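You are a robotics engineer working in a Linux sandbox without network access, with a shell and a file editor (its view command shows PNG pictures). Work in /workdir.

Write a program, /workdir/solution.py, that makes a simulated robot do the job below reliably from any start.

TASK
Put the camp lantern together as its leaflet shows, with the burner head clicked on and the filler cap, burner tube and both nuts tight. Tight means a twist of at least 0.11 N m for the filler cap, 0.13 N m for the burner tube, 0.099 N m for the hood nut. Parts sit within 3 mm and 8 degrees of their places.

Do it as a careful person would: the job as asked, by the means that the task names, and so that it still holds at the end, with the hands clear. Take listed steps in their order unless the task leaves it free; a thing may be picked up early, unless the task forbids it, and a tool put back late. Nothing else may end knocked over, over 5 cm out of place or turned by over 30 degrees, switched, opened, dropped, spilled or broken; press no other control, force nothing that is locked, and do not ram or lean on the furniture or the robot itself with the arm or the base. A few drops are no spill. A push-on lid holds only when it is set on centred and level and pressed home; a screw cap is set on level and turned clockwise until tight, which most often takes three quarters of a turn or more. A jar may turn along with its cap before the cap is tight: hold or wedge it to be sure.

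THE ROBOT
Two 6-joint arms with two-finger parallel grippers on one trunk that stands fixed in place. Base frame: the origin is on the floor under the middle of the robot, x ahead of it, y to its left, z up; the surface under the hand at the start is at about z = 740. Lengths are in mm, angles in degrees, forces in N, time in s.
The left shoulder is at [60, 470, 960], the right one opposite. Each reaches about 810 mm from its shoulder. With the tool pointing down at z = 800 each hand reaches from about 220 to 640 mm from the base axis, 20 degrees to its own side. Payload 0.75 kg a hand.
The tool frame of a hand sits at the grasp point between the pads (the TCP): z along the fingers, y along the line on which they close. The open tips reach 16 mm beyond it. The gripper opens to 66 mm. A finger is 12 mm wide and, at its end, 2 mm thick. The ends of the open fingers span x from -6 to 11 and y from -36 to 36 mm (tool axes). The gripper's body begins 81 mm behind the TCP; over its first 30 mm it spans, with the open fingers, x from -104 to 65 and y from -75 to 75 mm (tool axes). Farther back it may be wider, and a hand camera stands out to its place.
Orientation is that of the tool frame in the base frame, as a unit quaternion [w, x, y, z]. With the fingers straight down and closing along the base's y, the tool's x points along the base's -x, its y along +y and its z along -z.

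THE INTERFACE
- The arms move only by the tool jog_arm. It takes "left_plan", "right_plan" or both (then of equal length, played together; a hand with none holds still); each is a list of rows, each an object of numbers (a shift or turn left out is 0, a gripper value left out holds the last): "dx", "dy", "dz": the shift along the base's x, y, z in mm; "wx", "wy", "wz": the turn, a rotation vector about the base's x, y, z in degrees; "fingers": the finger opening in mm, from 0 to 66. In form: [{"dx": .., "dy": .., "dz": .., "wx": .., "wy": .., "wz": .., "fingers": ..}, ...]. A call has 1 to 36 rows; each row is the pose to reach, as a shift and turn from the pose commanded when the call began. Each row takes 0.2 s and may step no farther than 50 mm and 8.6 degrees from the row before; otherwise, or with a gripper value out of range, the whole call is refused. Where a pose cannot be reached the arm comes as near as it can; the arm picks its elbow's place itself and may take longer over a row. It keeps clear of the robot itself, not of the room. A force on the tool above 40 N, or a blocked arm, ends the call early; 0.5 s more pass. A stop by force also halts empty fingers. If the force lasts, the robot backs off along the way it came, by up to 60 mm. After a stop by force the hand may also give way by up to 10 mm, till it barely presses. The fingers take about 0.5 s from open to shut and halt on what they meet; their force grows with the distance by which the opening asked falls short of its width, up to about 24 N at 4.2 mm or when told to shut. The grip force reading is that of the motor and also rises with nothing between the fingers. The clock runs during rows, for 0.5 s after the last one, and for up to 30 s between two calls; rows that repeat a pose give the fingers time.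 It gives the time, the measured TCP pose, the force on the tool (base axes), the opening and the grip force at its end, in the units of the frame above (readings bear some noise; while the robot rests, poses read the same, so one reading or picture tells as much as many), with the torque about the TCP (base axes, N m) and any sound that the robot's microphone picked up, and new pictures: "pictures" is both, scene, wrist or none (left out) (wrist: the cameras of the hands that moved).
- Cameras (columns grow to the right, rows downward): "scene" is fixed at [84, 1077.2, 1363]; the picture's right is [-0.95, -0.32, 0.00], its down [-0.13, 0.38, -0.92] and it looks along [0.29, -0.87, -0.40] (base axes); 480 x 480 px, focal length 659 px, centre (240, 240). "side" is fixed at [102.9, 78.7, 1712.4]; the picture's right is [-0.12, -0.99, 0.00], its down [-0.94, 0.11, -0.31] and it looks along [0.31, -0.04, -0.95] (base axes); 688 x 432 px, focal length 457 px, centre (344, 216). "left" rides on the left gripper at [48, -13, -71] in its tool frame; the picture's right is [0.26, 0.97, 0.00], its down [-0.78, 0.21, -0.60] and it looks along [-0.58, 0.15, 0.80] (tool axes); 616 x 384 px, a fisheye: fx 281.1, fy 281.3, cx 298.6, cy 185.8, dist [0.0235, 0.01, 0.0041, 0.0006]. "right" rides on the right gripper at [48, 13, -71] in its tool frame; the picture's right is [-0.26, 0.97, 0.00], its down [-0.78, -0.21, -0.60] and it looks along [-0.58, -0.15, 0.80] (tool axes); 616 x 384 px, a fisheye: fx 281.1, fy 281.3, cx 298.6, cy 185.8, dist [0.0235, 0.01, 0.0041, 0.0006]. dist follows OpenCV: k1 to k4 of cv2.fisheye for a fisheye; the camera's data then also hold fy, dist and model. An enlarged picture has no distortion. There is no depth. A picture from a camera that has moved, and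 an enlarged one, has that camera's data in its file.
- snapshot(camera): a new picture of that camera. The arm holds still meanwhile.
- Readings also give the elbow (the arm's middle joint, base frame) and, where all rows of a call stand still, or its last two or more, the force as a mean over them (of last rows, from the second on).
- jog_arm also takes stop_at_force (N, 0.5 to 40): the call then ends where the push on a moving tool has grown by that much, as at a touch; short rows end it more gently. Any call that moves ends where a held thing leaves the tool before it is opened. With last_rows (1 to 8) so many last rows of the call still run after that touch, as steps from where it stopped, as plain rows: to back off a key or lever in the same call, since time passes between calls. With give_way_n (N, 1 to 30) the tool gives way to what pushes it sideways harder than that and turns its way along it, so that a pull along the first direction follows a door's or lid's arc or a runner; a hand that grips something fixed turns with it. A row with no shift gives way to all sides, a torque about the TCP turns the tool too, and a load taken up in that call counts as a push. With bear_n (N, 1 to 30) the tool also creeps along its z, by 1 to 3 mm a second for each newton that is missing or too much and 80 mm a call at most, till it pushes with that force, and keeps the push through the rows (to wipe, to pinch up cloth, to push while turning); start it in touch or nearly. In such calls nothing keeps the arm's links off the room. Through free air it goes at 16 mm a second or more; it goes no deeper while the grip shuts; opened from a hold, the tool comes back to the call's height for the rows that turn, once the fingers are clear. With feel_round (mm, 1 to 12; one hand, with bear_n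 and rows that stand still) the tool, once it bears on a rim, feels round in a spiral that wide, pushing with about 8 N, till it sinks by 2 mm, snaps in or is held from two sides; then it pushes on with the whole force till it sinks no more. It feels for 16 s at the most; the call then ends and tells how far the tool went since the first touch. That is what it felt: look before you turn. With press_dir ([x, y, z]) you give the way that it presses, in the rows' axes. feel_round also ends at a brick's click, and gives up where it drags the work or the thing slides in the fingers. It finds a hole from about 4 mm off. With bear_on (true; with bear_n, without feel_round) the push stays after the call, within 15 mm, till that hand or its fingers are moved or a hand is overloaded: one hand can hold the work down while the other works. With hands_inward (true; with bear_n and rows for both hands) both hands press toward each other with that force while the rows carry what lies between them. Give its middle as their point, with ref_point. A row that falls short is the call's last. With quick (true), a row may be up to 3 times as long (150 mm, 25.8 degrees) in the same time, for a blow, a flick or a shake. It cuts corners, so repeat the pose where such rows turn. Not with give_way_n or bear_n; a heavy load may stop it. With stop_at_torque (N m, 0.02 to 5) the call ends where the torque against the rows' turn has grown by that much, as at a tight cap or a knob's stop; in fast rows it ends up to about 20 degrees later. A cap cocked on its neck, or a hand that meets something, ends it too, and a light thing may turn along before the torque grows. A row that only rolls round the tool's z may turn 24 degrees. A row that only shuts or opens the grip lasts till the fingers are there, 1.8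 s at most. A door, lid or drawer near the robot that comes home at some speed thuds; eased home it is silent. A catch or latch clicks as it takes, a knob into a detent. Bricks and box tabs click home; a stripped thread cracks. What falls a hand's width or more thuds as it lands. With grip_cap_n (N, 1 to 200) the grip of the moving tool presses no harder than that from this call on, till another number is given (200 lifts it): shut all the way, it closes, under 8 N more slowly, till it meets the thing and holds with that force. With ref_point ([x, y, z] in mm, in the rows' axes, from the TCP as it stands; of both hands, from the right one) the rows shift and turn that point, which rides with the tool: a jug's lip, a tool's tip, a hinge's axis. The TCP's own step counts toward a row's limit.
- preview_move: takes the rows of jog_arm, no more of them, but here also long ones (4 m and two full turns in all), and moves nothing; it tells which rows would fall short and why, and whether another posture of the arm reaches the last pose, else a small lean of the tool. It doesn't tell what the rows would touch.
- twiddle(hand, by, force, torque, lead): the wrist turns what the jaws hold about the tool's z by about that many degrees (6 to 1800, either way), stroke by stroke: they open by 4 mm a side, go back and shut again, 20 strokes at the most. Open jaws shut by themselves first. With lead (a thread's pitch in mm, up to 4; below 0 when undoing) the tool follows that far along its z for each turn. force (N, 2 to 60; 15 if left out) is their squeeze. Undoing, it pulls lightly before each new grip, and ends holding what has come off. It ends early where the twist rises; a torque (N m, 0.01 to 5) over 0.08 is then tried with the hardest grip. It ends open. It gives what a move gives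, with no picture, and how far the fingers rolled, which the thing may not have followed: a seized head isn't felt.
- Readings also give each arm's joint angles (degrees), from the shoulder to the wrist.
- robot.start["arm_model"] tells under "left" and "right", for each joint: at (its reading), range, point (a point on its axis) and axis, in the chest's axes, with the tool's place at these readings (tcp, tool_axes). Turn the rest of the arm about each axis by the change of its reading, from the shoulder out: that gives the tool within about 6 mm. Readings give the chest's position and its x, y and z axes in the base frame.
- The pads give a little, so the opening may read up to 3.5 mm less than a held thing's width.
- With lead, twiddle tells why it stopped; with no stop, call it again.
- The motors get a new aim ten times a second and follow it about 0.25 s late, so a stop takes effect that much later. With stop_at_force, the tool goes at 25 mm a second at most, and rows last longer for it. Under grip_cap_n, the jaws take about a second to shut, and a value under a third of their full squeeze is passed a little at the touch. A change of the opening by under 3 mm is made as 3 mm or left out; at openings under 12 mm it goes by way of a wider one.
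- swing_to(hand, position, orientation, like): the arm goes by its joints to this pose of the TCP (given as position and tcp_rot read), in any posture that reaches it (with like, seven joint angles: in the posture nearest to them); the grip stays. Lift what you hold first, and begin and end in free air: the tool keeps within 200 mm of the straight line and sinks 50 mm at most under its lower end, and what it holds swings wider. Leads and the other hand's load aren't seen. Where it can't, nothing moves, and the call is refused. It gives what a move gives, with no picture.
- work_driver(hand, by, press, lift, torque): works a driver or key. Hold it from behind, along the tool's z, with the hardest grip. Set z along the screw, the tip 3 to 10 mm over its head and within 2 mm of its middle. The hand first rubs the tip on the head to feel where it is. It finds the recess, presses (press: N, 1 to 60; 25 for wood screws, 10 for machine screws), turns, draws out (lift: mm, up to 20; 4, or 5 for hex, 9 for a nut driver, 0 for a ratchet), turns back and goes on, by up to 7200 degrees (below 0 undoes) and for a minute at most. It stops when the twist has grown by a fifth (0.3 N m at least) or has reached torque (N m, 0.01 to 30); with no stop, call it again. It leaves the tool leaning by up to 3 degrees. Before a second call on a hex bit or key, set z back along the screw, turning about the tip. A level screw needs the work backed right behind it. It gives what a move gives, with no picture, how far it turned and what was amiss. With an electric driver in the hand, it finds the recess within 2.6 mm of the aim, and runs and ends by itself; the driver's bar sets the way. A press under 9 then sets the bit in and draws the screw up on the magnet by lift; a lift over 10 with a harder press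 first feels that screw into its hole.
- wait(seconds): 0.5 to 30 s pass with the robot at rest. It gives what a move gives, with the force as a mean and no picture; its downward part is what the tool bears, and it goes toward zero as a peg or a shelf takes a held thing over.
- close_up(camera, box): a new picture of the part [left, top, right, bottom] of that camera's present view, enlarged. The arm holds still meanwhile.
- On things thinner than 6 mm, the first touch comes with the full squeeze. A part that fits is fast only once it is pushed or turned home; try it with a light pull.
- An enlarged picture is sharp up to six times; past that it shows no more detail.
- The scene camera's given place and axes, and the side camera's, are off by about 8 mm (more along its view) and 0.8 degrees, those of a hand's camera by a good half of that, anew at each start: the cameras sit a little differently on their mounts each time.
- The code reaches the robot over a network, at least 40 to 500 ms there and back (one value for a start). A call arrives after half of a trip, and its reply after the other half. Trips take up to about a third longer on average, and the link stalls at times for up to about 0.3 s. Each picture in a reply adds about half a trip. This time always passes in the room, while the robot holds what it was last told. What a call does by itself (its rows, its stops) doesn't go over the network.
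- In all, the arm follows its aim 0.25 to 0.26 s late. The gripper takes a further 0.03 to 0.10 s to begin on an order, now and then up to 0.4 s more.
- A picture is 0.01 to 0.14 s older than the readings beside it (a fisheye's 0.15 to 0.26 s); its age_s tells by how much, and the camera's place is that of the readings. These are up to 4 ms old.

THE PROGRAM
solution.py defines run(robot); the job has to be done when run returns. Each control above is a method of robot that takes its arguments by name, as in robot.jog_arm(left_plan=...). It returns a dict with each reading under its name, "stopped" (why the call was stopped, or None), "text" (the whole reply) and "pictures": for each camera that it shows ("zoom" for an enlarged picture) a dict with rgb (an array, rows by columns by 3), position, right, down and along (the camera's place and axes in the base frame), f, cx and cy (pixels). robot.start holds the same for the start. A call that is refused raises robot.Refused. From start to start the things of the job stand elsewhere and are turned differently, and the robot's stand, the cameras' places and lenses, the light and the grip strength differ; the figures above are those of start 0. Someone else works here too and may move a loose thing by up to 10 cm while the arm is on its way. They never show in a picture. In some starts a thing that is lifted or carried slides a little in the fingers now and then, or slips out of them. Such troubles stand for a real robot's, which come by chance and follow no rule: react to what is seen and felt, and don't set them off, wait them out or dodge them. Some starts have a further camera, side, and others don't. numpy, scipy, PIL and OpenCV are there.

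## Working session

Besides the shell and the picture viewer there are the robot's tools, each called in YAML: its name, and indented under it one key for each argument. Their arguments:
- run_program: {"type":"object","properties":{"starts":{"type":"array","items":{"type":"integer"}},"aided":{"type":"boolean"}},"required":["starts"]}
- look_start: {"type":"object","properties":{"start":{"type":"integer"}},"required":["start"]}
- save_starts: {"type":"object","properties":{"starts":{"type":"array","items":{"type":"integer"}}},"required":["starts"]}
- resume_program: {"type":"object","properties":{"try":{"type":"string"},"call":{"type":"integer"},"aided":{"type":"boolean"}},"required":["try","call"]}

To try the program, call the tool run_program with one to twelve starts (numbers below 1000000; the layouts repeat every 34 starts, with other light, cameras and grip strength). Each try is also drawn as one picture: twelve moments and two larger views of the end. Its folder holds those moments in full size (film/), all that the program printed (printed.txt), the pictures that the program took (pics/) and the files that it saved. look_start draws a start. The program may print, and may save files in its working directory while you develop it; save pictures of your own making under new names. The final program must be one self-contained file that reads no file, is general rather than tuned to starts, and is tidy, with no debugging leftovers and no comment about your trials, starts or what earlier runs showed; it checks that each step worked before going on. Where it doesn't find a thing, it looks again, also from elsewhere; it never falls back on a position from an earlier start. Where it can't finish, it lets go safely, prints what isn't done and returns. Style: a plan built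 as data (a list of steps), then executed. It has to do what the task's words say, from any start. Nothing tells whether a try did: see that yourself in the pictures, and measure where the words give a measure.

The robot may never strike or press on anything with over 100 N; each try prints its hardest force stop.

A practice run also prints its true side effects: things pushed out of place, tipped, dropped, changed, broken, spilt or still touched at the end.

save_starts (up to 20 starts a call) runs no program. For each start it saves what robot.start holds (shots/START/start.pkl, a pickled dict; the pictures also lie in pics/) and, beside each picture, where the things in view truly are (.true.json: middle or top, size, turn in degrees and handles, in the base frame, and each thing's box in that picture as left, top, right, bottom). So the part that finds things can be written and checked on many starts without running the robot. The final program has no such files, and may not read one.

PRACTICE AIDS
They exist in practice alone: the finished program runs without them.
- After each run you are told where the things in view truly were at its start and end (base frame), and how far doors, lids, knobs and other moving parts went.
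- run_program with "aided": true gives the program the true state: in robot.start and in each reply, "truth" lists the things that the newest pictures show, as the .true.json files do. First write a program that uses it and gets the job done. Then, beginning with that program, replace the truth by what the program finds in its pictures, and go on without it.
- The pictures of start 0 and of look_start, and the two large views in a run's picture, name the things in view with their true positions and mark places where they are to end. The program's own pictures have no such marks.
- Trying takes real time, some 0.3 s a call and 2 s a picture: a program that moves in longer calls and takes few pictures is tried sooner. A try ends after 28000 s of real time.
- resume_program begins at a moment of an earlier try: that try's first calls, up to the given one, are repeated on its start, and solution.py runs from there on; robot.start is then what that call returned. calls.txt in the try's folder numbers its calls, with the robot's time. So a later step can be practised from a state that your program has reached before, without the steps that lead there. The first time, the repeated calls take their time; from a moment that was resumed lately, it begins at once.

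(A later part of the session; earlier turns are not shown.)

```bash
cd /workdir && wc -l src/* dev/*.py
```

```text
    77 src/a_head.py
   361 src/b_vision.py
    95 src/c_shapes.py
   179 src/d_arm.py
   105 src/e_hand.py
    74 src/f_search.py
   219 src/g_scene.py
   250 src/h_job.py
     9 dev/an1.py
    15 dev/an2.py
     4 dev/an3.py
     7 dev/an4.py
    20 dev/b1.py
    41 dev/ba.py
    58 dev/base.py
     6 dev/ck.py
    56 dev/debug.py
    26 dev/kin.py
    31 dev/layouts.py
    41 dev/lib.py
     9 dev/ls.py
    17 dev/mont.py
    30 dev/p1.py
    13 dev/plot.py
    36 dev/s1.py
    19 dev/s2.py
    15 dev/s3.py
    10 dev/s4.py
    12 dev/s5.py
    48 dev/shapes0.py
    13 dev/t1.py
    16 dev/t2.py
    30 dev/t3.py
    15 dev/t4.py
    20 dev/t5.py
    21 dev/t6.py
    17 dev/t7.py
    23 dev/t8.py
     4 dev/v1.py
     3 dev/v2.py
    16 dev/x1.py
    14 dev/x2.py
    10 dev/x3.py
  2085 total
```

```bash
cd /workdir && cat src/a_head.py src/b_vision.py
```

```text
"""Puts the camp lantern together as its leaflet shows.

Every part is found by fitting the edges of its shape to the hand cameras'
pictures.  The tank is first slid to where both hands reach it from above;
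then each part is taken, measured in the fingers, lined up with its seat,
set down and checked.  Lengths are in mm; poses are 4 x 4 matrices.
"""
import copy
from dataclasses import dataclass
from functools import lru_cache

import cv2
import numpy as np
from scipy.sparse import coo_matrix, csgraph
from scipy.spatial import ConvexHull, cKDTree
from scipy.spatial.transform import Rotation


# ---------------------------------------------------------------- geometry

def pose(shift=(0, 0, 0), turn=(0, 0, 0)):
    """The pose with this shift and this rotation vector (degrees)."""
    T = np.eye(4)
    T[:3, :3] = Rotation.from_rotvec(np.array(turn, float), degrees=True).as_matrix()
    T[:3, 3] = shift
    return T


def inv(T):
    U = np.eye(4)
    U[:3, :3] = T[:3, :3].T
    U[:3, 3] = -T[:3, :3].T @ T[:3, 3]
    return U


def apply(T, points):
    return np.asarray(points, float) @ T[:3, :3].T + T[:3, 3]


def turn_of(T):
    """The rotation vector of a pose, in degrees."""
    return Rotation.from_matrix(T[:3, :3]).as_rotvec(degrees=True)


def yaw_of(T):
    return np.degrees(np.arctan2(T[1, 0], T[0, 0]))


def tilt_of(T):
    return np.degrees(np.arccos(np.clip(T[2, 2], -1, 1)))


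def upright(point, yaw=0.0):
    return pose(point, (0, 0, yaw))


def flat(T, height=740.0):
    """The upright pose at this height that is nearest to a pose."""
    return upright((*T[:2, 3], height), yaw_of(T))


def heading_of(tool):
    """Where a tool that points down has its back."""
    return np.degrees(np.arctan2(-tool[0, 1], tool[1, 1]))


def wrap(angle, period=360.0):
    return (angle + period / 2) % period - period / 2


def norm(v):
    return np.linalg.norm(v, axis=-1)


def unit(v):
    v = np.asarray(v, float)
    return v / np.maximum(norm(v), 1e-12)[..., None]


# ------------------------------------------------------------------ shapes

class Lathe:
    """A turned solid.  Its outline of (r, z) runs with the solid on the left;
    a third value of 0 marks a corner that shows no line of its own."""

    def __init__(self, outline, at=(0, 0), sides=True):
        self.rz = np.array([p[:2] for p in outline], float)
        self.sharp = np.array([len(p) < 3 and p[0] > 0 for p in outline])
        self.at = np.array([*at, 0.0])
        self.sides = sides
        run = unit(np.diff(self.rz, axis=0))
        self.normal = np.c_[run[:, 1], -run[:, 0]]

    def edges(self, eye, step):
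        """Points, tangents and outward normals of the lines seen from eye."""
        eye = eye - self.at
        far, toward = np.hypot(eye[0], eye[1]) + 1e-9, np.arctan2(eye[1], eye[0])
        (r, z), (nr, nz) = self.rz.T, self.normal.T
        closed = np.allclose(self.rz[0], self.rz[-1])
        found = []
        for j in range(len(r) - closed):
            if r[j] <= 0:
                continue
            beside = [k % len(nr) for k in (j - 1, j) if closed or 0 <= k < len(nr)]
            a = np.linspace(0, 2 * np.pi, max(12, int(2 * np.pi * r[j] / step)), False)
            facing = sum(nr[k] * (far * np.cos(a) - r[j]) + nz[k] * (eye[2] - z[j]) > 0
                         for k in beside)
            a = toward + a[facing >= 1 if self.sharp[j] else facing == len(beside) - 1]
            c, s, one = np.cos(a), np.sin(a), np.ones(len(a))
            n = unit(self.normal[beside].sum(0))
            if self.sharp[j] or len(beside) == 2:
                found.append(np.c_[r[j] * c, r[j] * s, z[j] * one, -s, c, 0 * one,
                                   n[0] * c, n[0] * s, n[1] * one])
        for k in np.flatnonzero((nr > 0.05) & self.sides):
            cos = (r[k] - nz[k] * (eye[2] - z[k]) / nr[k]) / far
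            count = int(round(norm(self.rz[k + 1] - self.rz[k]) / step))
            if abs(cos) >= 1 or count == 0:
                continue
            t = (np.arange(count)[:, None] + 0.5) / count
            rr, zz = (self.rz[k] + t * (self.rz[k + 1] - self.rz[k])).T
            for a in (toward + np.arccos(cos), toward - np.arccos(cos)):
                c, s = np.cos(a), np.sin(a)
                rest = [-nz[k] * c, -nz[k] * s, nr[k], nr[k] * c, nr[k] * s, nz[k]]
                found.append(np.c_[rr * c, rr * s, zz, np.tile(rest, (count, 1))])
        found = np.vstack(found + [np.zeros((0, 9))])
        found[:, :3] += self.at
        return found

    def skin(self):
        """Points all over the surface."""
        rings = [a + t * (b - a) for a, b in zip(self.rz, self.rz[1:])
                 for t in np.linspace(0, 1, int(norm(b - a) / 6) + 1, False)]
        return self.at + [(r * np.cos(a), r * np.sin(a), z) for r, z in [*rings, self.rz[-1]]
                          for a in np.linspace(0, 2 * np.pi, int(r) + 3, False)]

    def hides(self, points, eye):
        """Whether the solid lies between each point and the eye."""
        p, d = points - self.at, eye - points
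        (r, z), (nr, nz) = self.rz.T, self.normal.T
        level = nr * r[:-1] + nz * z[:-1]
        u, v = level - nz * p[:, 2:], -nz * d[:, 2:]
        a = nr ** 2 * (d[:, :2] ** 2).sum(1)[:, None] - v * v
        b = nr ** 2 * (p[:, :2] * d[:, :2]).sum(1)[:, None] - u * v
        c = nr ** 2 * (p[:, :2] ** 2).sum(1)[:, None] - u * u
        square = b * b - a * c
        a = np.where(abs(a) < 1e-9, 1e-9, a)
        hit = np.zeros(len(p), bool)
        for sign in (-1, 1):
            t = (-b + sign * np.sqrt(np.maximum(square, 0))) / a
            radius = np.hypot(p[:, :1] + t * d[:, :1], p[:, 1:2] + t * d[:, 1:2])
            dr, dz = radius - r[:-1], p[:, 2:] + t * d[:, 2:] - z[:-1]
            along = (nr * dz - nz * dr) / norm(np.diff(self.rz, axis=0))
            hit |= ((t > 0) & (t < 1) & (along >= 0) & (along <= 1)
                    & (abs(nr * dr + nz * dz) < 0.01)).any(1)
        return hit


class Lines:
    """Straight lines on a surface that faces the given way."""

    def __init__(self, ends, normal=(0, 0, 1)):
        self.ends = np.array(ends, float).reshape(-1, 2, 3)
        self.normals = np.broadcast_to(np.array(normal, float), (len(self.ends), 3))

    def edges(self, eye, step):
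        found = [np.zeros((0, 9))]
        for (a, b), n in zip(self.ends, self.normals):
            count = int(round(norm(b - a) / step))
            t = (np.arange(count)[:, None] + 0.5) / max(count, 1)
            found.append(np.c_[a + t * (b - a), np.tile([*unit(b - a), *n], (count, 1))])
        return np.vstack(found)

    def skin(self):
        return self.edges(None, 5.0)[:, :3]

    def hides(self, points, eye):
        return np.zeros(len(points), bool)


class Hull(Lines):
    """The convex solid round some corners; a plain one shows no lines."""

    def __init__(self, corners, plain=False):
        hull = ConvexHull(corners)
        self.planes, self.corners = hull.equations, hull.points[hull.vertices]
        ends, normals = [], []
        for i, others in enumerate([] if plain else hull.neighbors):
            for k, j in enumerate(others):
                if i < j and self.planes[i, :3] @ self.planes[j, :3] < 0.9:
                    ends.append(hull.points[np.delete(hull.simplices[i], k)])
                    normals.append(unit(self.planes[i, :3] + self.planes[j, :3]))
        super().__init__(ends, np.reshape(normals, (-1, 3)))

    def hides(self, points, eye):
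        height = points @ self.planes[:, :3].T + self.planes[:, 3]
        rate = (eye - points) @ self.planes[:, :3].T + 1e-12
        t = -height / rate
        return (np.where(rate < 0, t, 0).max(1).clip(0)
                < np.where(rate > 0, t, 1).min(1).clip(None, 1))


class Placed:
    """Some solids at a pose, as one solid; a clear one hides nothing."""

    def __init__(self, solids, at=np.eye(4), lines=True, clear=False):
        self.solids, self.at, self.lines, self.clear = solids, at, lines, clear

    def outlines(self, eye, step):
        """The edges of each simple solid in it."""
        eye, found = apply(inv(self.at), eye), []
        for solid in self.solids if self.lines else []:
            found += (solid.outlines(eye, step) if isinstance(solid, Placed)
                      else [solid.edges(eye, step)])
        return [np.c_[apply(self.at, e[:, :3]), e[:, 3:6] @ self.at[:3, :3].T,
                      e[:, 6:] @ self.at[:3, :3].T] for e in found]

    def skin(self):
        return apply(self.at, np.vstack([solid.skin() for solid in self.solids]))

    def hides(self, points, eye):
        back = inv(self.at)
        points, eye = apply(back, points), apply(back, eye)
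        hidden = np.zeros(len(points), bool)
        for solid in [] if self.clear else self.solids:
            hidden[~hidden] = solid.hides(points[~hidden], eye)
        return hidden


def box(x, y, z):
    return [(a, b, c) for a in x for b in y for c in z]


# ---------------------------------------------------------------- pictures

def camera_pose(data):
    T = np.eye(4)
    T[:3, :3] = Rotation.from_matrix(
        np.c_[data["right"], data["down"], data["along"]]).as_matrix()
    T[:3, 3] = data["position"]
    return T


class Picture:
    """A picture, its lens, its camera's pose and the solids that ride with it."""

    PAD = 40

    def __init__(self, data, at, screens=()):
        self.maps = {}
        self.rgb = np.asarray(data["rgb"])
        self.image = np.sqrt(self.rgb.astype(np.float32) + 8) * 16
        self.f = np.array([data["f"], data.get("fy", data["f"])], float)
        self.centre = np.array([data["cx"], data["cy"]], float) - 0.5
        self.dist = data.get("dist")
        self.at, self.eye, self.screens = at, at[:3, 3], list(screens)
        self.size = np.array(self.rgb.shape[1::-1])

    def by_blueness(self):
        """The same picture with glass standing out from wood."""
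        other = copy.copy(self)
        r, g, b = np.moveaxis(cv2.GaussianBlur(self.rgb.astype(np.float32), (0, 0), 0.8), -1, 0)
        other.maps = {}
        other.image = np.dstack([500 * (b - r) / (b + r + 30), 4 * np.sqrt(g + 8)])
        return other

    def project(self, points):
        p = apply(inv(self.at), points)
        if self.dist is None:
            return self.centre + self.f * p[..., :2] / np.maximum(p[..., 2:], 1.0)
        off = np.maximum(norm(p[..., :2]), 1e-9)
        a = np.arctan2(off, p[..., 2])
        bent = a * np.polyval([*self.dist[::-1], 1.0], a * a)
        return self.centre + self.f * p[..., :2] * (bent / off)[..., None]

    def holds(self, pixels, margin=3):
        return ((pixels > margin) & (pixels < self.size - 1 - margin)).all(-1)

    def shows(self, points):
        """The share of these points that are in the picture and not behind the fingers."""
        seen = self.holds(self.project(points))
        for screen in self.screens:
            seen &= ~screen.hides(points, self.eye)
        return seen.mean()

    def scale(self, point):
        """Pixels per mm at a point."""
        return norm(self.project(point + self.at[:3, 0]) - self.project(point))

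    def colours(self, pixels, image=None):
        grid = np.asarray(pixels, np.float32).reshape(len(pixels), -1, 2)
        return cv2.remap(self.image if image is None else image, grid, None, cv2.INTER_LINEAR,
                         borderMode=cv2.BORDER_REPLICATE).reshape(*np.shape(pixels)[:-1], -1)

    def visible_edges(self, thing, others=(), spacing=5.0):
        """The points and tangents of a placed thing's lines that this picture shows,
        and weights that give its small features their due."""
        lines = thing.outlines(self.eye, spacing / self.scale(thing.at[:3, 3]))
        e = np.vstack([np.c_[line, np.full(len(line), k)] for k, line in enumerate(lines)])
        e = e[self.holds(self.project(e[:, :3]))]
        for solid in [thing, *others, *self.screens]:
            clear = e[:, :3] + 0.12 * e[:, 6:9] + 0.6 * unit(self.eye - e[:, :3])
            e = e[~solid.hides(clear, self.eye)]
        owner = e[:, 9].astype(int)
        weights = np.bincount(owner).clip(25)[owner] ** -0.5
        return e[:, :3], e[:, 3:6], weights / max(weights.sum(), 1e-9)

    def across(self, points, tangents):
        """The pixels of points on lines, and the unit normals of these lines there."""
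        pixels = self.project(points)
        run = unit(self.project(points + 0.05 * tangents) - pixels)
        return pixels, np.c_[-run[:, 1], run[:, 0]]

    def steps(self, pixels, normals, reach, stride=1.0):
        """How strongly the colour changes across a line, at offsets along each normal."""
        offsets = np.arange(-reach - 1, reach + 2) * stride
        grid = (pixels[:, None, None] + offsets[:, None, None] * normals[:, None, None]
                + np.array([-2, -1, 0, 1, 2.0])[:, None] * (normals[:, None, None, ::-1] * (1, -1)))
        line = self.colours(grid).mean(2)
        return norm(line[:, 2:] - line[:, :-2])

    def edge_maps(self, k):
        """For twelve directions, where the picture, k times smaller, has such an edge."""
        if k not in self.maps:
            small = cv2.resize(self.image, None, fx=1 / k, fy=1 / k, interpolation=cv2.INTER_AREA)
            small = cv2.GaussianBlur(small, (0, 0), 0.7)
            gx, gy = (cv2.Sobel(small, cv2.CV_32F, a, 1 - a) / 4 for a in (1, 0))
            self.maps[k] = []
            for a in np.arange(12, dtype=np.float32) * np.pi / 12:
                c, s = np.cos(a), np.sin(a)
                g = np.maximum(norm(c * gx + s * gy) - 1.5 * norm(c * gy - s * gx), 0)
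                self.maps[k].append(np.pad(cv2.GaussianBlur(g / (g + 14), (0, 0), 0.9), self.PAD))
        return self.maps[k]


# ---------------------------------------------------------- fitting shapes

def shifted(picture, thing, doubt, search, others=()):
    """The pose within search mm of a placed thing's at which its lines match best,
    and how well they do."""
    points, tangents, weights = picture.visible_edges(thing, others, 7.0)
    if len(points) < 8:
        return 0.0, thing.at
    middle = points.mean(0)
    reach = search * picture.scale(middle)
    k = max(1, round(reach / 24))
    r, maps = int(reach / k) + 1, picture.edge_maps(k)
    pixels, normals = picture.across(points, tangents)
    ways = np.round(np.arctan2(normals[:, 1], normals[:, 0]) / np.pi * 12).astype(int) % 12
    cells = np.round((pixels + 0.5) / k - 0.5).astype(int) + Picture.PAD
    score = sum(weight * maps[way][y - r:y + r + 1, x - r:x + r + 1]
                for weight, way, (x, y) in zip(weights, ways, cells))
    shift = (np.array(np.unravel_index(score.argmax(), score.shape))[::-1] - r) * k
    J = (picture.project(middle + 0.01 * np.eye(3)) - picture.project(middle)).T / 0.01
    gain = doubt[:3, :3] @ J.T
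    return score.max(), pose(gain @ np.linalg.solve(J @ gain + 1e-3 * np.eye(2), shift)) @ thing.at


def nearest_edges(picture, pixels, normals, reach):
    """For each point of a line: the offset of the likeliest edge, and its weight."""
    r = int(np.ceil(reach)) + 1
    g = picture.steps(pixels, normals, r)
    peak = (g[:, 1:-1] >= g[:, :-2]) & (g[:, 1:-1] > g[:, 2:])
    firm = g[:, 1:-1] ** 2 / (g[:, 1:-1] ** 2 + 10.0 ** 2)
    score = peak * firm * np.exp(-0.5 * (np.arange(1 - r, r) / (0.7 * reach)) ** 2)
    best, rows = score.argmax(1), np.arange(len(g))
    a, b, c = (g[rows, best + i] for i in range(3))
    offset = best + 1 - r + (0.5 * (a - c) / np.minimum(a - 2 * b + c, -1e-6)).clip(-0.5, 0.5)
    return offset, firm[rows, best] * peak[rows, best]


def spread(*deviations):
    """The covariance of independent errors: shifts along x, y, z and turns round them."""
    return np.diag(np.square(deviations, dtype=float))


def change(before, after, pivot=(0, 0, 0)):
    """The shift of a thing's pivot and its turn between two poses."""
    return np.r_[apply(after, pivot) - apply(before, pivot), turn_of(after @ inv(before))]


def changed(at, by, pivot=(0, 0, 0)):
    centre = apply(at, pivot)
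    return pose(centre + by[:3], by[3:]) @ pose(-centre) @ at


class Fit:
    """A fitted pose, its covariance, and the share of the lines in view that lie on edges."""

    def __init__(self, at, doubt, share=0.0, count=0):
        self.at, self.doubt, self.share, self.count = at, doubt, share, count


def refine(view, solids, at, guess, doubt, others, pivot):
    """Moves the solids from a pose till their lines lie on the picture's edges."""
    stiff = np.linalg.inv(doubt)
    for stage, reach in enumerate((9, 7, 6, 5, 4, 3, 3, 2.5, 2.5, 2.5)):
        if stage in (0, 3, 7):
            x, t, due = view.visible_edges(Placed(solids, at), others)
            x, t = apply(inv(at), x), t @ at[:3, :3]
        if len(x) < 12:
            return Fit(at, doubt)
        points = apply(at, x)
        pixels, normals = view.across(points, t @ at[:3, :3].T)
        offset, firm = nearest_edges(view, pixels, normals, reach)
        pull = np.stack([((view.project(points + 0.01 * a) - pixels) * normals).sum(1)
                         for a in np.eye(3)], 1) / 0.01
        J = np.c_[pull, np.radians(np.cross(points - apply(at, pivot), pull))]
        weight = firm * due * min(len(x), 40) / ((0.35 * reach) ** 2 + (0.15 * norm(pull)) ** 2)
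        off, move = change(guess, at, pivot), np.zeros(6)
        for _ in range(4):
            w = weight / (1 + ((offset - J @ move) / (0.35 * reach)) ** 2)
            left = np.linalg.inv(J.T * w @ J + stiff)
            move = left @ (J.T * w @ offset - stiff @ off)
        at = changed(at, move, pivot)
    return Fit(at, left, due @ (firm * (abs(offset - J @ move) < 1.7)), len(x))


def fit(view, solids, guess, doubt, search, others=(), pivot=(0, 0, 0), yaws=()):
    """The pose of the solids that matches a picture best.  doubt is the covariance of the
    guess at the pivot; the search goes so many mm to all sides, and through these yaws."""
    def likeliest(poses, reach, count):
        starts = [shifted(view, Placed(solids, at), doubt, reach, others) for at in poses]
        return [at for _, at in sorted(starts, key=lambda start: -start[0])[:count]]

    def best(starts):
        return max((refine(view, solids, at, guess, doubt, others, pivot) for at in starts),
                   key=lambda f: f.share)

    def turned(at, angles):
        return [at @ pose(turn=(0, 0, angle)) for angle in angles]

    ray = unit(apply(guess, pivot) - view.eye)
    vague = (ray @ np.linalg.inv(doubt[:3, :3]) @ ray) ** -0.5
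    depths = np.arange(-2.4, 2.5, 1.2 if vague > 2 else 2.4) * vague if vague > 0.8 else [0]
    starts = likeliest(turned(guess, yaws), search, 2) if len(yaws) > 1 else [guess]
    found = best(likeliest([pose(d * ray) @ at for d in depths for at in starts], search, 3))
    nearby = likeliest(turned(found.at, (-6, -3, 3, 6)), 1.5, 1) if len(yaws) else []
    return best([found.at, *nearby])
```

```bash
cd /workdir && cat src/c_shapes.py src/d_arm.py
```

```text
# -------------------------------------------------------------- the things

TABLE = 740.0
ROD = 36.5      # from the lantern's axis to a rod
PORT = 41.1     # from the tank's axis to the pump bush and to the filler neck


def hole(radius, z, at):
    return Lathe([(radius + 0.5, z + 0.01, 0), (radius, z + 0.01), (radius, z - 0.01, 0)], at)


def rim(corners):
    return Lines([(corners[i], corners[i - 1]) for i in range(len(corners))])


SHAPES = {
    "tank": [
        Lathe([(0, 0), (58.8, 0), (58.8, 2, 0), (56.5, 4.9), (56.5, 41.5, 0), (55.6, 45.2, 0),
               (54.4, 48.6, 0), (52.4, 51, 0), (50.6, 52), (23.45, 52), (23.45, 54.9),
               (21.5, 57), (0, 57)]),
        Lathe([(8.35, 52), (8.35, 56.9), (5.45, 56.9), (5.45, 40)], (0, PORT)),
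        Lathe([(8, 52), (8, 60.9), (7, 62), (0, 62)], (0, -PORT)),
        Hull(box((-5.95, 5.95), (-7.95, 7.95), (57, 84.9)) + box((-4.6, 4.6), (-6.5, 6.5), (87.3,))),
        Lathe([(3.95, 87.3), (3.95, 96.3), (2.95, 98), (0, 98)]),
        Placed([Lathe([(0, 65.5), (10.9, 65.5), (10.9, 71), (0, 71)]),
                Lathe([(2.4, 56.4, 0), (2.4, 65.5)])], pose((0, 0, 35.9), (0, -90, 0)))],
    "block": [Hull(box((-65, 65), (-85, 85), (0, 27)))],
    "plunger": [Lathe([(2.45, 8, 0), (2.45, 36.4), (8.2, 36.4), (8.8, 37.1), (8.8, 48.9),
                       (7.85, 50), (0, 50)])],
    "cap": [Lathe([(0, 0), (12, 0), (12, 9.45), (12, 12.9), (11, 14), (0, 14)])],
    "collar": [Lathe([(23.95, 0), (27, 0), (27, 27.3), (26.65, 27.8), (23.95, 27.8),
                      (23.95, 0)])],
    "frame": [
        Lathe([(0, 0), (42.35, 0.2), (42.35, 4), (31.85, 4), (31.85, 10), (29.15, 10), (29.15, 4),
               (12.8, 4), (12.8, 9), (0, 9)]),
        rim([(6.2, 8.2, 9), (-6.2, 8.2, 9), (-6.2, -8.2, 9), (6.2, -8.2, 9)]),
        *(Lathe([(2.3, 4), (2.3, 73.4), (2.3, 83.7), (1.5, 85), (0, 85)], (0, y))
          for y in (ROD, -ROD))],
    "tube": [Lathe([(0, 0), (8.75, 0), (8.75, 12.4), (6.5, 12.4), (6.5, 22), (4, 22), (4, 27),
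                    (3, 28), (0, 28)])],
    "head": [Lathe([(0, 0), (13, 0), (13, 3.3), (8.05, 3.3), (8.05, 12.4, 0), (6.5, 14.5),
                    (0, 14.5)])],
    "mantle": [Lathe([(0, 0), (11.5, 0), (11.5, 11.6), (11.5, 11.9, 0), (12, 17.6, 0),
                      (10.5, 22.6, 0), (6.2, 26, 0), (2.9, 27, 0), (0, 27)])],
    "globe": [Placed([Lathe([(26.3, 0), (29.1, 0), (29.1, 68), (26.3, 68), (26.3, 0)])],
                     clear=True)],
    "hood": [Lathe([(0, 0), (47.2, 0), (47.2, 2.9), (20.65, 2.9), (20.65, 11.9, 0),
                    (19.9, 12.8, 0), (10, 15.3, 0), (0, 16)]),
             *(hole(3.1, 2.9, (0, y)) for y in (ROD, -ROD))],
    "nut": [Lathe([(0, 0), (5.55, 0), (5.55, 10.3), (8, 10.3), (8, 20.5), (7.55, 21), (2.8, 21),
                   (2.8, 10, 0)])],
}

# Where the small parts stand on the block.
ON_BLOCK = {"plunger": (-38, 58, 5), "cap": (-38, 0, 27), "tube": (-38, -58, 27),
            "nut 1": (38, 58, 27), "nut 2": (38, 0, 27), "head": (38, -58, 27)}


def kind_of(name):
    return name.split()[0]


def shape_of(name):
    return SHAPES[kind_of(name)]


@dataclass
class Part:
    """How a part is held and where it goes."""
    width: float            # between the fingers
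    tips: float             # height of the finger tips over its foot
    seat: tuple             # of its foot on the tank
    entry: float            # height of its foot where it first meets its seat
    lean: float = 50        # of the hand, at the most
    squeeze: float = 200    # of the grip, in N
    keyed: bool = False     # whether it goes on only in line with the rods
    across: tuple = None    # turns of the hand against the part that may be used


PARTS = {
    "tank": Part(16, 62, (0, 0, 0), 0, across=(-20, -10, 0, 10, 20)),
    "cap": Part(24, 4.5, (0, -PORT, 53), 62.1, lean=0),
    "plunger": Part(17.6, 39, (0, PORT, 21), 57.1),
    "collar": Part(54, 15, (0, 0, 52.1), 57.1),
    "frame": Part(25.6, 5, (0, 0, 79.9), 87.1, keyed=True, across=(-30, -20, -10, 0, 10, 20, 30)),
    "tube": Part(17.5, 6, (0, 0, 88.9), 98.1, lean=0),
    "head": Part(16.1, 5, (0, 0, 110.9), 116.9, lean=20),
    "mantle": Part(23, 8, (0, 0, 114.2), 125.4, squeeze=8),
    "globe": Part(58.2, 52, (0, 0, 83.9), 89.9, squeeze=12),
    "hood": Part(41.3, 5, (0, 0, 151.9), 164.9, keyed=True),
    "nut 1": Part(16, 13, (0, ROD, 154.8), 164.9, lean=0),
    "nut 2": Part(16, 13, (0, -ROD, 154.8), 164.9, lean=0),
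}


# ---------------------------------------------------------------- the arms

class Trouble(Exception):
    """A step that did not work."""


class Lost(Trouble):
    """A thing is not where it was."""


def spin(axis, degrees):
    """Rotation matrices about y or z, for any number of angles."""
    c, s = np.cos(np.radians(degrees)), np.sin(np.radians(degrees))
    o, i = 0 * c, 0 * c + 1
    rows = [c, o, s, o, i, o, -s, o, c] if axis == "y" else [c, -s, o, s, c, o, o, o, i]
    return np.stack(rows, -1).reshape(*np.shape(c), 3, 3)


def pointing(tcp, heading, lean=0.0, roll=0.0):
    """A tool pose: the fingers lean from straight down toward the heading; without
    roll they close across the heading and the camera is on the near side."""
    T = np.eye(4)
    T[:3, :3] = spin("z", heading) @ spin("y", 180.0 - lean) @ spin("z", roll)
    T[:3, 3] = tcp
    return T


class Links:
    """The kinematics of an arm.  Its angles are the waist's, the upper arm's from
    upright, the elbow's bend, the forearm's roll, the wrist's bend and the hand's roll."""

    def __init__(self, start, side):
        model = start["arm_model"][side]
        shoulder, elbow, wrist = np.array(model["point"])[[1, 3, 5]]
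        self.shoulder = start["chest position"] + shoulder @ np.array(start["chest axes"])
        self.upper, self.fore = norm(elbow - shoulder), norm(wrist - elbow)
        self.hand = norm(model["tcp"] - wrist)

    def chain(self, q):
        """The tool's pose, and each joint's axis and a point on it."""
        waist = spin("z", q[0])
        upper = waist @ spin("y", q[1])
        fore = upper @ spin("y", q[2]) @ spin("z", q[3])
        elbow = self.shoulder + self.upper * upper[:, 2]
        wrist = elbow + self.fore * fore[:, 2]
        T = np.eye(4)
        T[:3, :3] = fore @ spin("y", q[4]) @ spin("z", q[5])
        T[:3, 3] = wrist + self.hand * T[:3, 2]
        axes = np.array([waist[:, 2], waist[:, 1], waist[:, 1], fore[:, 2], fore[:, 1], T[:3, 2]])
        return T, axes, np.array([self.shoulder, self.shoulder, elbow, wrist, wrist, wrist])

    def pose(self, q):
        return self.chain(q)[0]

    def rates(self, q, point):
        """How a point that rides with the tool shifts and turns for a degree of each joint."""
        _, axes, points = self.chain(q)
        return np.c_[np.radians(np.cross(axes, point - points)), axes].T

    def angles(self, T):
        """The angles for a pose; the elbow is straight where it is out of reach."""
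        w = T[:3, 3] - self.hand * T[:3, 2] - self.shoulder
        cos = (w @ w - self.upper ** 2 - self.fore ** 2) / (2 * self.upper * self.fore)
        bend = np.arccos(np.clip(cos, -1, 1))
        lift = (np.arctan2(norm(w[:2]), w[2])
                - np.arctan2(self.fore * np.sin(bend), self.upper + self.fore * np.cos(bend)))
        q = np.degrees([np.arctan2(w[1], w[0]), lift, bend])
        R = (spin("z", q[0]) @ spin("y", q[1] + q[2])).T @ T[:3, :3]
        return np.r_[q, np.degrees([np.arctan2(R[1, 2], R[0, 2]), np.arccos(R[2, 2].clip(-1, 1)),
                                    np.arctan2(R[2, 1], -R[2, 0])])]

    @staticmethod
    def room(q):
        """By how many degrees the angles keep clear of the limits and of straight joints."""
        return min(78 - q[1], q[2] - 16, 160 - q[2], 100 - abs(q[3]), q[4] - 15, 122 - q[4],
                   170 - abs(q[5]))


class Arm:
    """An arm with soft joints.  Each joint trails its aim by up to its PLAY, so a move
    aims past its goal by that much, and the readings are used to correct what is left."""

    PLAY = np.array([0.10, 1.22, 0.28, 0.14, 0.14, 0.08])

    def __init__(self, robot, side):
        self.robot, self.side = robot, side
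        self.links = Links(robot.start, side)
        self.offsets = np.zeros(6)
        self.read(robot.start)
        self.aim = self.q.copy()

    def read(self, reply):
        w, *xyz = reply[self.side + "_tcp_rot"]
        turn = Rotation.from_quat([*xyz, w]).as_rotvec(degrees=True)
        self.q = self.links.angles(pose(reply[self.side + "_position"], turn))
        self.gap = reply[self.side + "_finger_gap"]
        self.force = np.array(reply[self.side + "_contact_force"])
        self.torque = np.array(reply[self.side + "_torque"])
        self.reply = reply

    @property
    def tool(self):
        """Where the tool is thought to be."""
        return self.links.pose(self.q + self.offsets)

    def angles(self, T):
        """The readings at which the tool has this pose."""
        return self.links.angles(T) - self.offsets

    def send(self, aims, fingers=None, **options):
        """Takes the motors' aims through these angles; tells whether they got there."""
        steps = [self.aim]
        for aim in aims:
            step = inv(self.links.pose(steps[-1])) @ self.links.pose(aim)
            count = int(max(norm(step[:3, 3]) / 42, norm(turn_of(step)) / 7.8)) + 1
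            steps += list(np.linspace(steps[-1], aim, count + 1)[1:])
        for first in range(1, len(steps), 36):
            base, rows = self.links.pose(self.aim), []
            for aim in steps[first:first + 36]:
                T = self.links.pose(aim)
                change = np.r_[T[:3, 3] - base[:3, 3], turn_of(T @ inv(base))]
                rows.append(dict(zip(("dx", "dy", "dz", "wx", "wy", "wz"), change.tolist())))
                if fingers is not None:
                    rows[-1]["fingers"] = float(fingers)
            self.read(self.robot.jog_arm(**{self.side + "_plan": rows}, **options))
            self.aim = aim
            if self.reply["stopped"]:
                self.aim = self.q.copy()
                return False
        return True

    def follow(self, path, free=True, **options):
        """Leads the joints along a path of readings, with their play taken up."""
        before, lag, aims = self.q, self.aim - self.q, []
        for last, q in zip([self.q, *path], path):
            lag = np.where(abs(q - last) > 0.01, np.sign(q - last) * self.PLAY, lag)
            aims += [q + lag] if aims else [last + lag, q + lag]
        done = self.send(aims + aims[-1:], **options)
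        if free and done:
            moved = (self.q - before) * np.sign(lag) > 0.15
            moved |= abs(self.q - before) > 2
            self.aim = self.q + np.where(moved, lag, (self.aim - self.q).clip(-self.PLAY, self.PLAY))
        return done

    def line(self, target, pace=25.0, **options):
        """Moves the tool straight to a pose, by pace mm a row at the most."""
        here = self.tool
        shift, turn = target[:3, 3] - here[:3, 3], turn_of(inv(here) @ target)
        count = int(max(norm(shift) / pace, norm(turn) / 7)) + 1
        path = [self.angles(pose(t * shift) @ here @ pose(turn=t * turn))
                for t in np.arange(1, count + 1) / count]
        if min(self.links.room(q) for q in path) < -4:
            raise Trouble("out of reach")
        return self.follow(path, **options)

    def relax(self):
        """Takes back whatever the aim lies beyond the joints' play."""
        self.send([self.q + (self.aim - self.q).clip(-self.PLAY, self.PLAY)])

    def error(self, target, point=(0, 0, 0)):
        """The shift of a point of the tool, and the turn, that are missing to a pose."""
        return apply(target, point) - apply(self.tool, point), turn_of(target @ inv(self.tool))

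    def settle(self, target, across=0.5, height=1.5, tilt=0.8, point=(0, 0, 0), tries=8):
        """Corrects the pose till a point of the tool is that near its place."""
        for _ in range(tries):
            shift, turn = self.error(target, point)
            if abs(shift[2]) > height or norm(turn[:2]) > tilt:
                self.follow([self.angles(target)])
            elif norm(shift[:2]) > across or abs(turn[2]) > tilt:
                J = self.links.rates(self.q + self.offsets, apply(self.tool, point))
                step = np.zeros(6)
                step[[0, 4, 5]] = np.linalg.solve(J[[0, 1, 5]][:, [0, 4, 5]], [*shift[:2], turn[2]])
                self.follow([self.q + np.where(abs(step) > (0.02, 0, 0, 0, 0.06, 0.3), step, 0)])
            else:
                return True
        return False
```

```bash
cd /workdir && cat src/e_hand.py src/f_search.py
```

```text
# --------------------------------------------------------------- the hands

TIPS = (0, 0, 14)


def both_fingers(points, gap):
    return [(np.array(points, float) + (0, gap / 2, 0)) * (1, side, 1) for side in (1, -1)]


def finger_lines(gap):
    front, back, notch = (8.1, -0.12, 16.2), (-1.9, -0.12, 16.2), (1.85, 1.67, -1.5)
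    ends = [(front, back), (back, (-15.8, 3.76, -22.2)), (front, (13.6, 2.75, -12.2)),
            ((8.1, 1.7, 16.2), (13.6, 14.4, -12.2)), (notch, (4.9, 3.25, -17.2)),
            (notch, (-5.65, 3.76, -22.2))]
    return [Lines(e) for e in both_fingers(ends, gap)]


def finger_bodies(gap):
    corners = (box((8.6, -2.4), (-0.5, 2.3), (16.7,)) + box((21, -26), (6, 24), (-40,))
               + box((29, -29), (6, 26), (-52,)) + box((29, -29), (6, 26), (-62,)))
    return [Hull(c, plain=True) for c in both_fingers(corners, gap)]


class Hand(Arm):
    """An arm with its fingers and its camera.  The offsets of its joints are learnt
    from things that are known to stand upright at a known height."""

    def __init__(self, robot, side):
        super().__init__(robot, side)
        self.lens = robot.start["pictures"][side]
        self.camera = inv(self.links.pose(self.q)) @ camera_pose(self.lens)
        self.sign = 1 if side == "left" else -1
        self.mount, self.measured = np.eye(4), False
        self.holds, self.held, self.resting = None, None, False
        back = np.linalg.inv(self.links.rates(self.q, self.tool[:3, 3]))
        self.vague = back @ spread(4, 4, 4, 2, 2, 2) @ back.T + 0.1 * np.eye(6)
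        self.doubt, self.learnt_at = self.vague, self.q

    def load(self):
        return [Placed(shape_of(self.holds), self.tool @ self.held)] if self.holds else []

    def picture(self, data):
        read = self.links.pose(self.q)
        crept = pose(data["position"] - (read @ self.camera)[:3, 3])
        tool = crept @ self.tool
        picture = Picture(data, tool @ self.mount @ inv(crept @ read) @ camera_pose(data),
                          [Placed(finger_bodies(self.gap), tool)])
        picture.tool = tool
        return picture

    def snapshot(self):
        return self.picture(self.robot.snapshot(camera=self.side)["pictures"][self.side])

    def zoom(self, points):
        """An enlarged picture round these points."""
        view = Picture(self.lens, self.tool @ self.mount @ self.camera)
        pixels = view.project(points).clip(0, view.size)
        least = max(90, view.size[0] * view.scale(np.mean(points, 0)) / 8)
        size = min(max(np.ptp(pixels, axis=0).max(), least), view.size[1] - 2)
        corner = ((pixels.min(0) + pixels.max(0) - size) / 2).clip(0, view.size - size - 1)
        frame = [int(v) for v in (*corner, *(corner.astype(int) + size))]
        return self.picture(self.robot.close_up(camera=self.side, box=frame)["pictures"]["zoom"])

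    def grip(self, gap, **options):
        self.read(self.robot.jog_arm(**{self.side + "_plan": [{"fingers": float(gap)}]}, **options))

    def find_fingers(self):
        """Measures where the fingers truly lie in the camera's view, half shut and open."""
        found = []
        for gap in (30, 66):
            self.grip(gap)
            lines = finger_lines(self.gap)
            ends = np.vstack([line.ends for line in lines]).reshape(-1, 3)
            view = self.zoom(apply(self.tool, np.vstack([ends + 8, ends - 8])))
            view.screens, tool = [], view.tool
            best = fit(view, lines, tool, spread(4, 4, 4, 0.1, 0.1, 0.1), 12)
            found.append(change(np.eye(4), inv(best.at) @ tool))
            if best.share < 0.5:
                return
        if norm(found[0] - found[1]) < 3:
            self.mount, self.measured = changed(self.mount, np.mean(found, 0)), True

    def measure(self, view, solids, guess, search, others, pivot, yaws):
        """Fits a thing that stands upright; a round one is given no yaws."""
        travel = min(norm((self.q - self.learnt_at)[:5]) / 150, 0.4)
        self.doubt, self.learnt_at = self.doubt + self.vague * (travel ** 2 + 0.001), self.q
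        J = self.links.rates(self.q + self.offsets, apply(guess, pivot))
        doubt = J @ self.doubt @ J.T + spread(60, 60, 0.2, 0.1, 0.1, 300 if len(yaws) else 0.1)
        found = fit(view, solids, guess, doubt, search, others, pivot, yaws)
        found.gain = -self.doubt @ J.T @ np.linalg.inv(doubt)
        found.step, found.gained = change(guess, found.at, pivot), doubt - found.doubt
        found.pivot, found.height = pivot, guess[2, 3]
        return found

    def learn(self, found):
        """Takes a measurement into the joints' offsets; gives the thing's pose."""
        before = self.tool
        self.offsets = self.offsets + found.gain @ found.step
        self.doubt = self.doubt - found.gain @ found.gained @ found.gain.T
        at = self.tool @ inv(before) @ found.at
        at = upright(apply(at, found.pivot), yaw_of(at)) @ pose(np.negative(found.pivot))
        at[2, 3] = found.height
        return at


# ------------------------------------------------------ searching the table

# Tints against the table's (log brightness, red to green, blue to green), and their range.
GREEN = (-0.7, -0.67, 0.02), (0.4, 0.15, 0.15)
GREY = (-0.15, -0.15, 0.3), (0.4, 0.09, 0.1)
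BLACK = (-0.7, -0.2, 0.42), (0.5, 0.1, 0.14)
BRASS = (-0.3, 0.1, -0.85), (0.9, 0.2, 0.35)
WHITE = (0.35, -0.17, 0.33), (0.3, 0.09, 0.1)
SHADE = (-0.9, -0.03, 0.06), (0.3, 0.1, 0.15)
HAZE = (0.08, -0.14, 0.22), (0.25, 0.08, 0.08)

# The height and radius of each thing's patch as seen from above, and its tint.
LOOKS = {"tank": (45, 54, GREEN), "hood": (3, 47, GREEN), "frame": (4, 42, GREY),
         "collar": (24, 25, SHADE), "mantle": (15, 12, WHITE), "globe": (34, 30, HAZE),
         "cap": (11, 12, BRASS), "tube": (12, 9, BRASS), "head": (7, 12, BLACK),
         "plunger": (44, 9, BLACK), "nut": (16, 8, GREY)}


class Chart:
    """A wide picture laid out on a level plane."""

    CELL = 2.5
    XY = np.stack(np.meshgrid(np.arange(170, 820, CELL), np.arange(-460, 480, CELL)), -1)

    def __init__(self, view, height):
        points = np.dstack([self.XY, np.full(self.XY.shape[:2], height)])
        pixels = view.project(points)
        self.seen = view.holds(pixels) & (norm((pixels - view.centre) / view.f) < 1.08)
        for screen in view.screens:
            self.seen[self.seen] = ~screen.hides(points[self.seen], view.eye)
        logs = view.colours(pixels, np.log(view.rgb.astype(np.float32) + 6))
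        r, g, b = np.moveaxis(logs, -1, 0)
        self.tints = np.dstack([(r + g + b) / 3, r - g, b - g])
        self.wood = self.seen & (r - b > 0.3) & (r - g > 0.05) & (g > 3.8)
        self.tints -= np.median(self.tints[self.wood], 0) if self.wood.any() else 0

    def mean(self, values, inner, outer):
        n = int(outer / self.CELL) + 1
        far = np.hypot(*np.mgrid[-n:n + 1, -n:n + 1]) * self.CELL
        ring = ((far >= inner) & (far < outer)).astype(np.float32)
        return cv2.filter2D((values * self.seen).astype(np.float32), -1, ring / ring.sum(),
                            borderType=cv2.BORDER_CONSTANT)

    def patches(self, radius, colour):
        """How much each place looks like a round patch of this colour on wood."""
        like = np.exp(-0.5 * (((self.tints - colour[0]) / colour[1]) ** 2).sum(-1))
        ring = radius + 6, 1.3 * radius + 14
        bare = self.mean(self.wood * (1 - like), *ring) / (self.mean(1, *ring) + 0.1)
        return self.mean(like, 0, radius) * bare


def candidates(view, name, taken=(), count=3):
    """The likeliest poses of a thing in a wide picture, away from the taken circles."""
    def patches(kind, foot):
        height, radius, colour = LOOKS[kind]
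        return Chart(view, TABLE + foot + height).patches(radius, colour)

    if name == "block":
        parts = [(patches(kind_of(part), at[2]), at) for part, at in ON_BLOCK.items()]
        yaws, radius = np.arange(-180, 180, 5), 65
        scores = [np.mean([np.roll(score, np.rint(-spin("z", yaw) @ at / Chart.CELL)[:2].astype(int),
                                   (1, 0)) for score, at in parts], 0) for yaw in yaws]
    else:
        yaws, radius, scores = [0], LOOKS[kind_of(name)][1], [patches(kind_of(name), 0)]
    score, best, found = np.max(scores, 0), np.argmax(scores, 0), []
    for centre, size in taken:
        score[norm(Chart.XY - centre[:2]) < size + radius - 14] = 0
    while len(found) < count and score.max() > 0.1:
        k = np.unravel_index(score.argmax(), score.shape)
        found.append(upright((*Chart.XY[k], TABLE), yaws[best[k]]))
        score[norm(Chart.XY - Chart.XY[k]) < radius + 10] = 0
    return found
```

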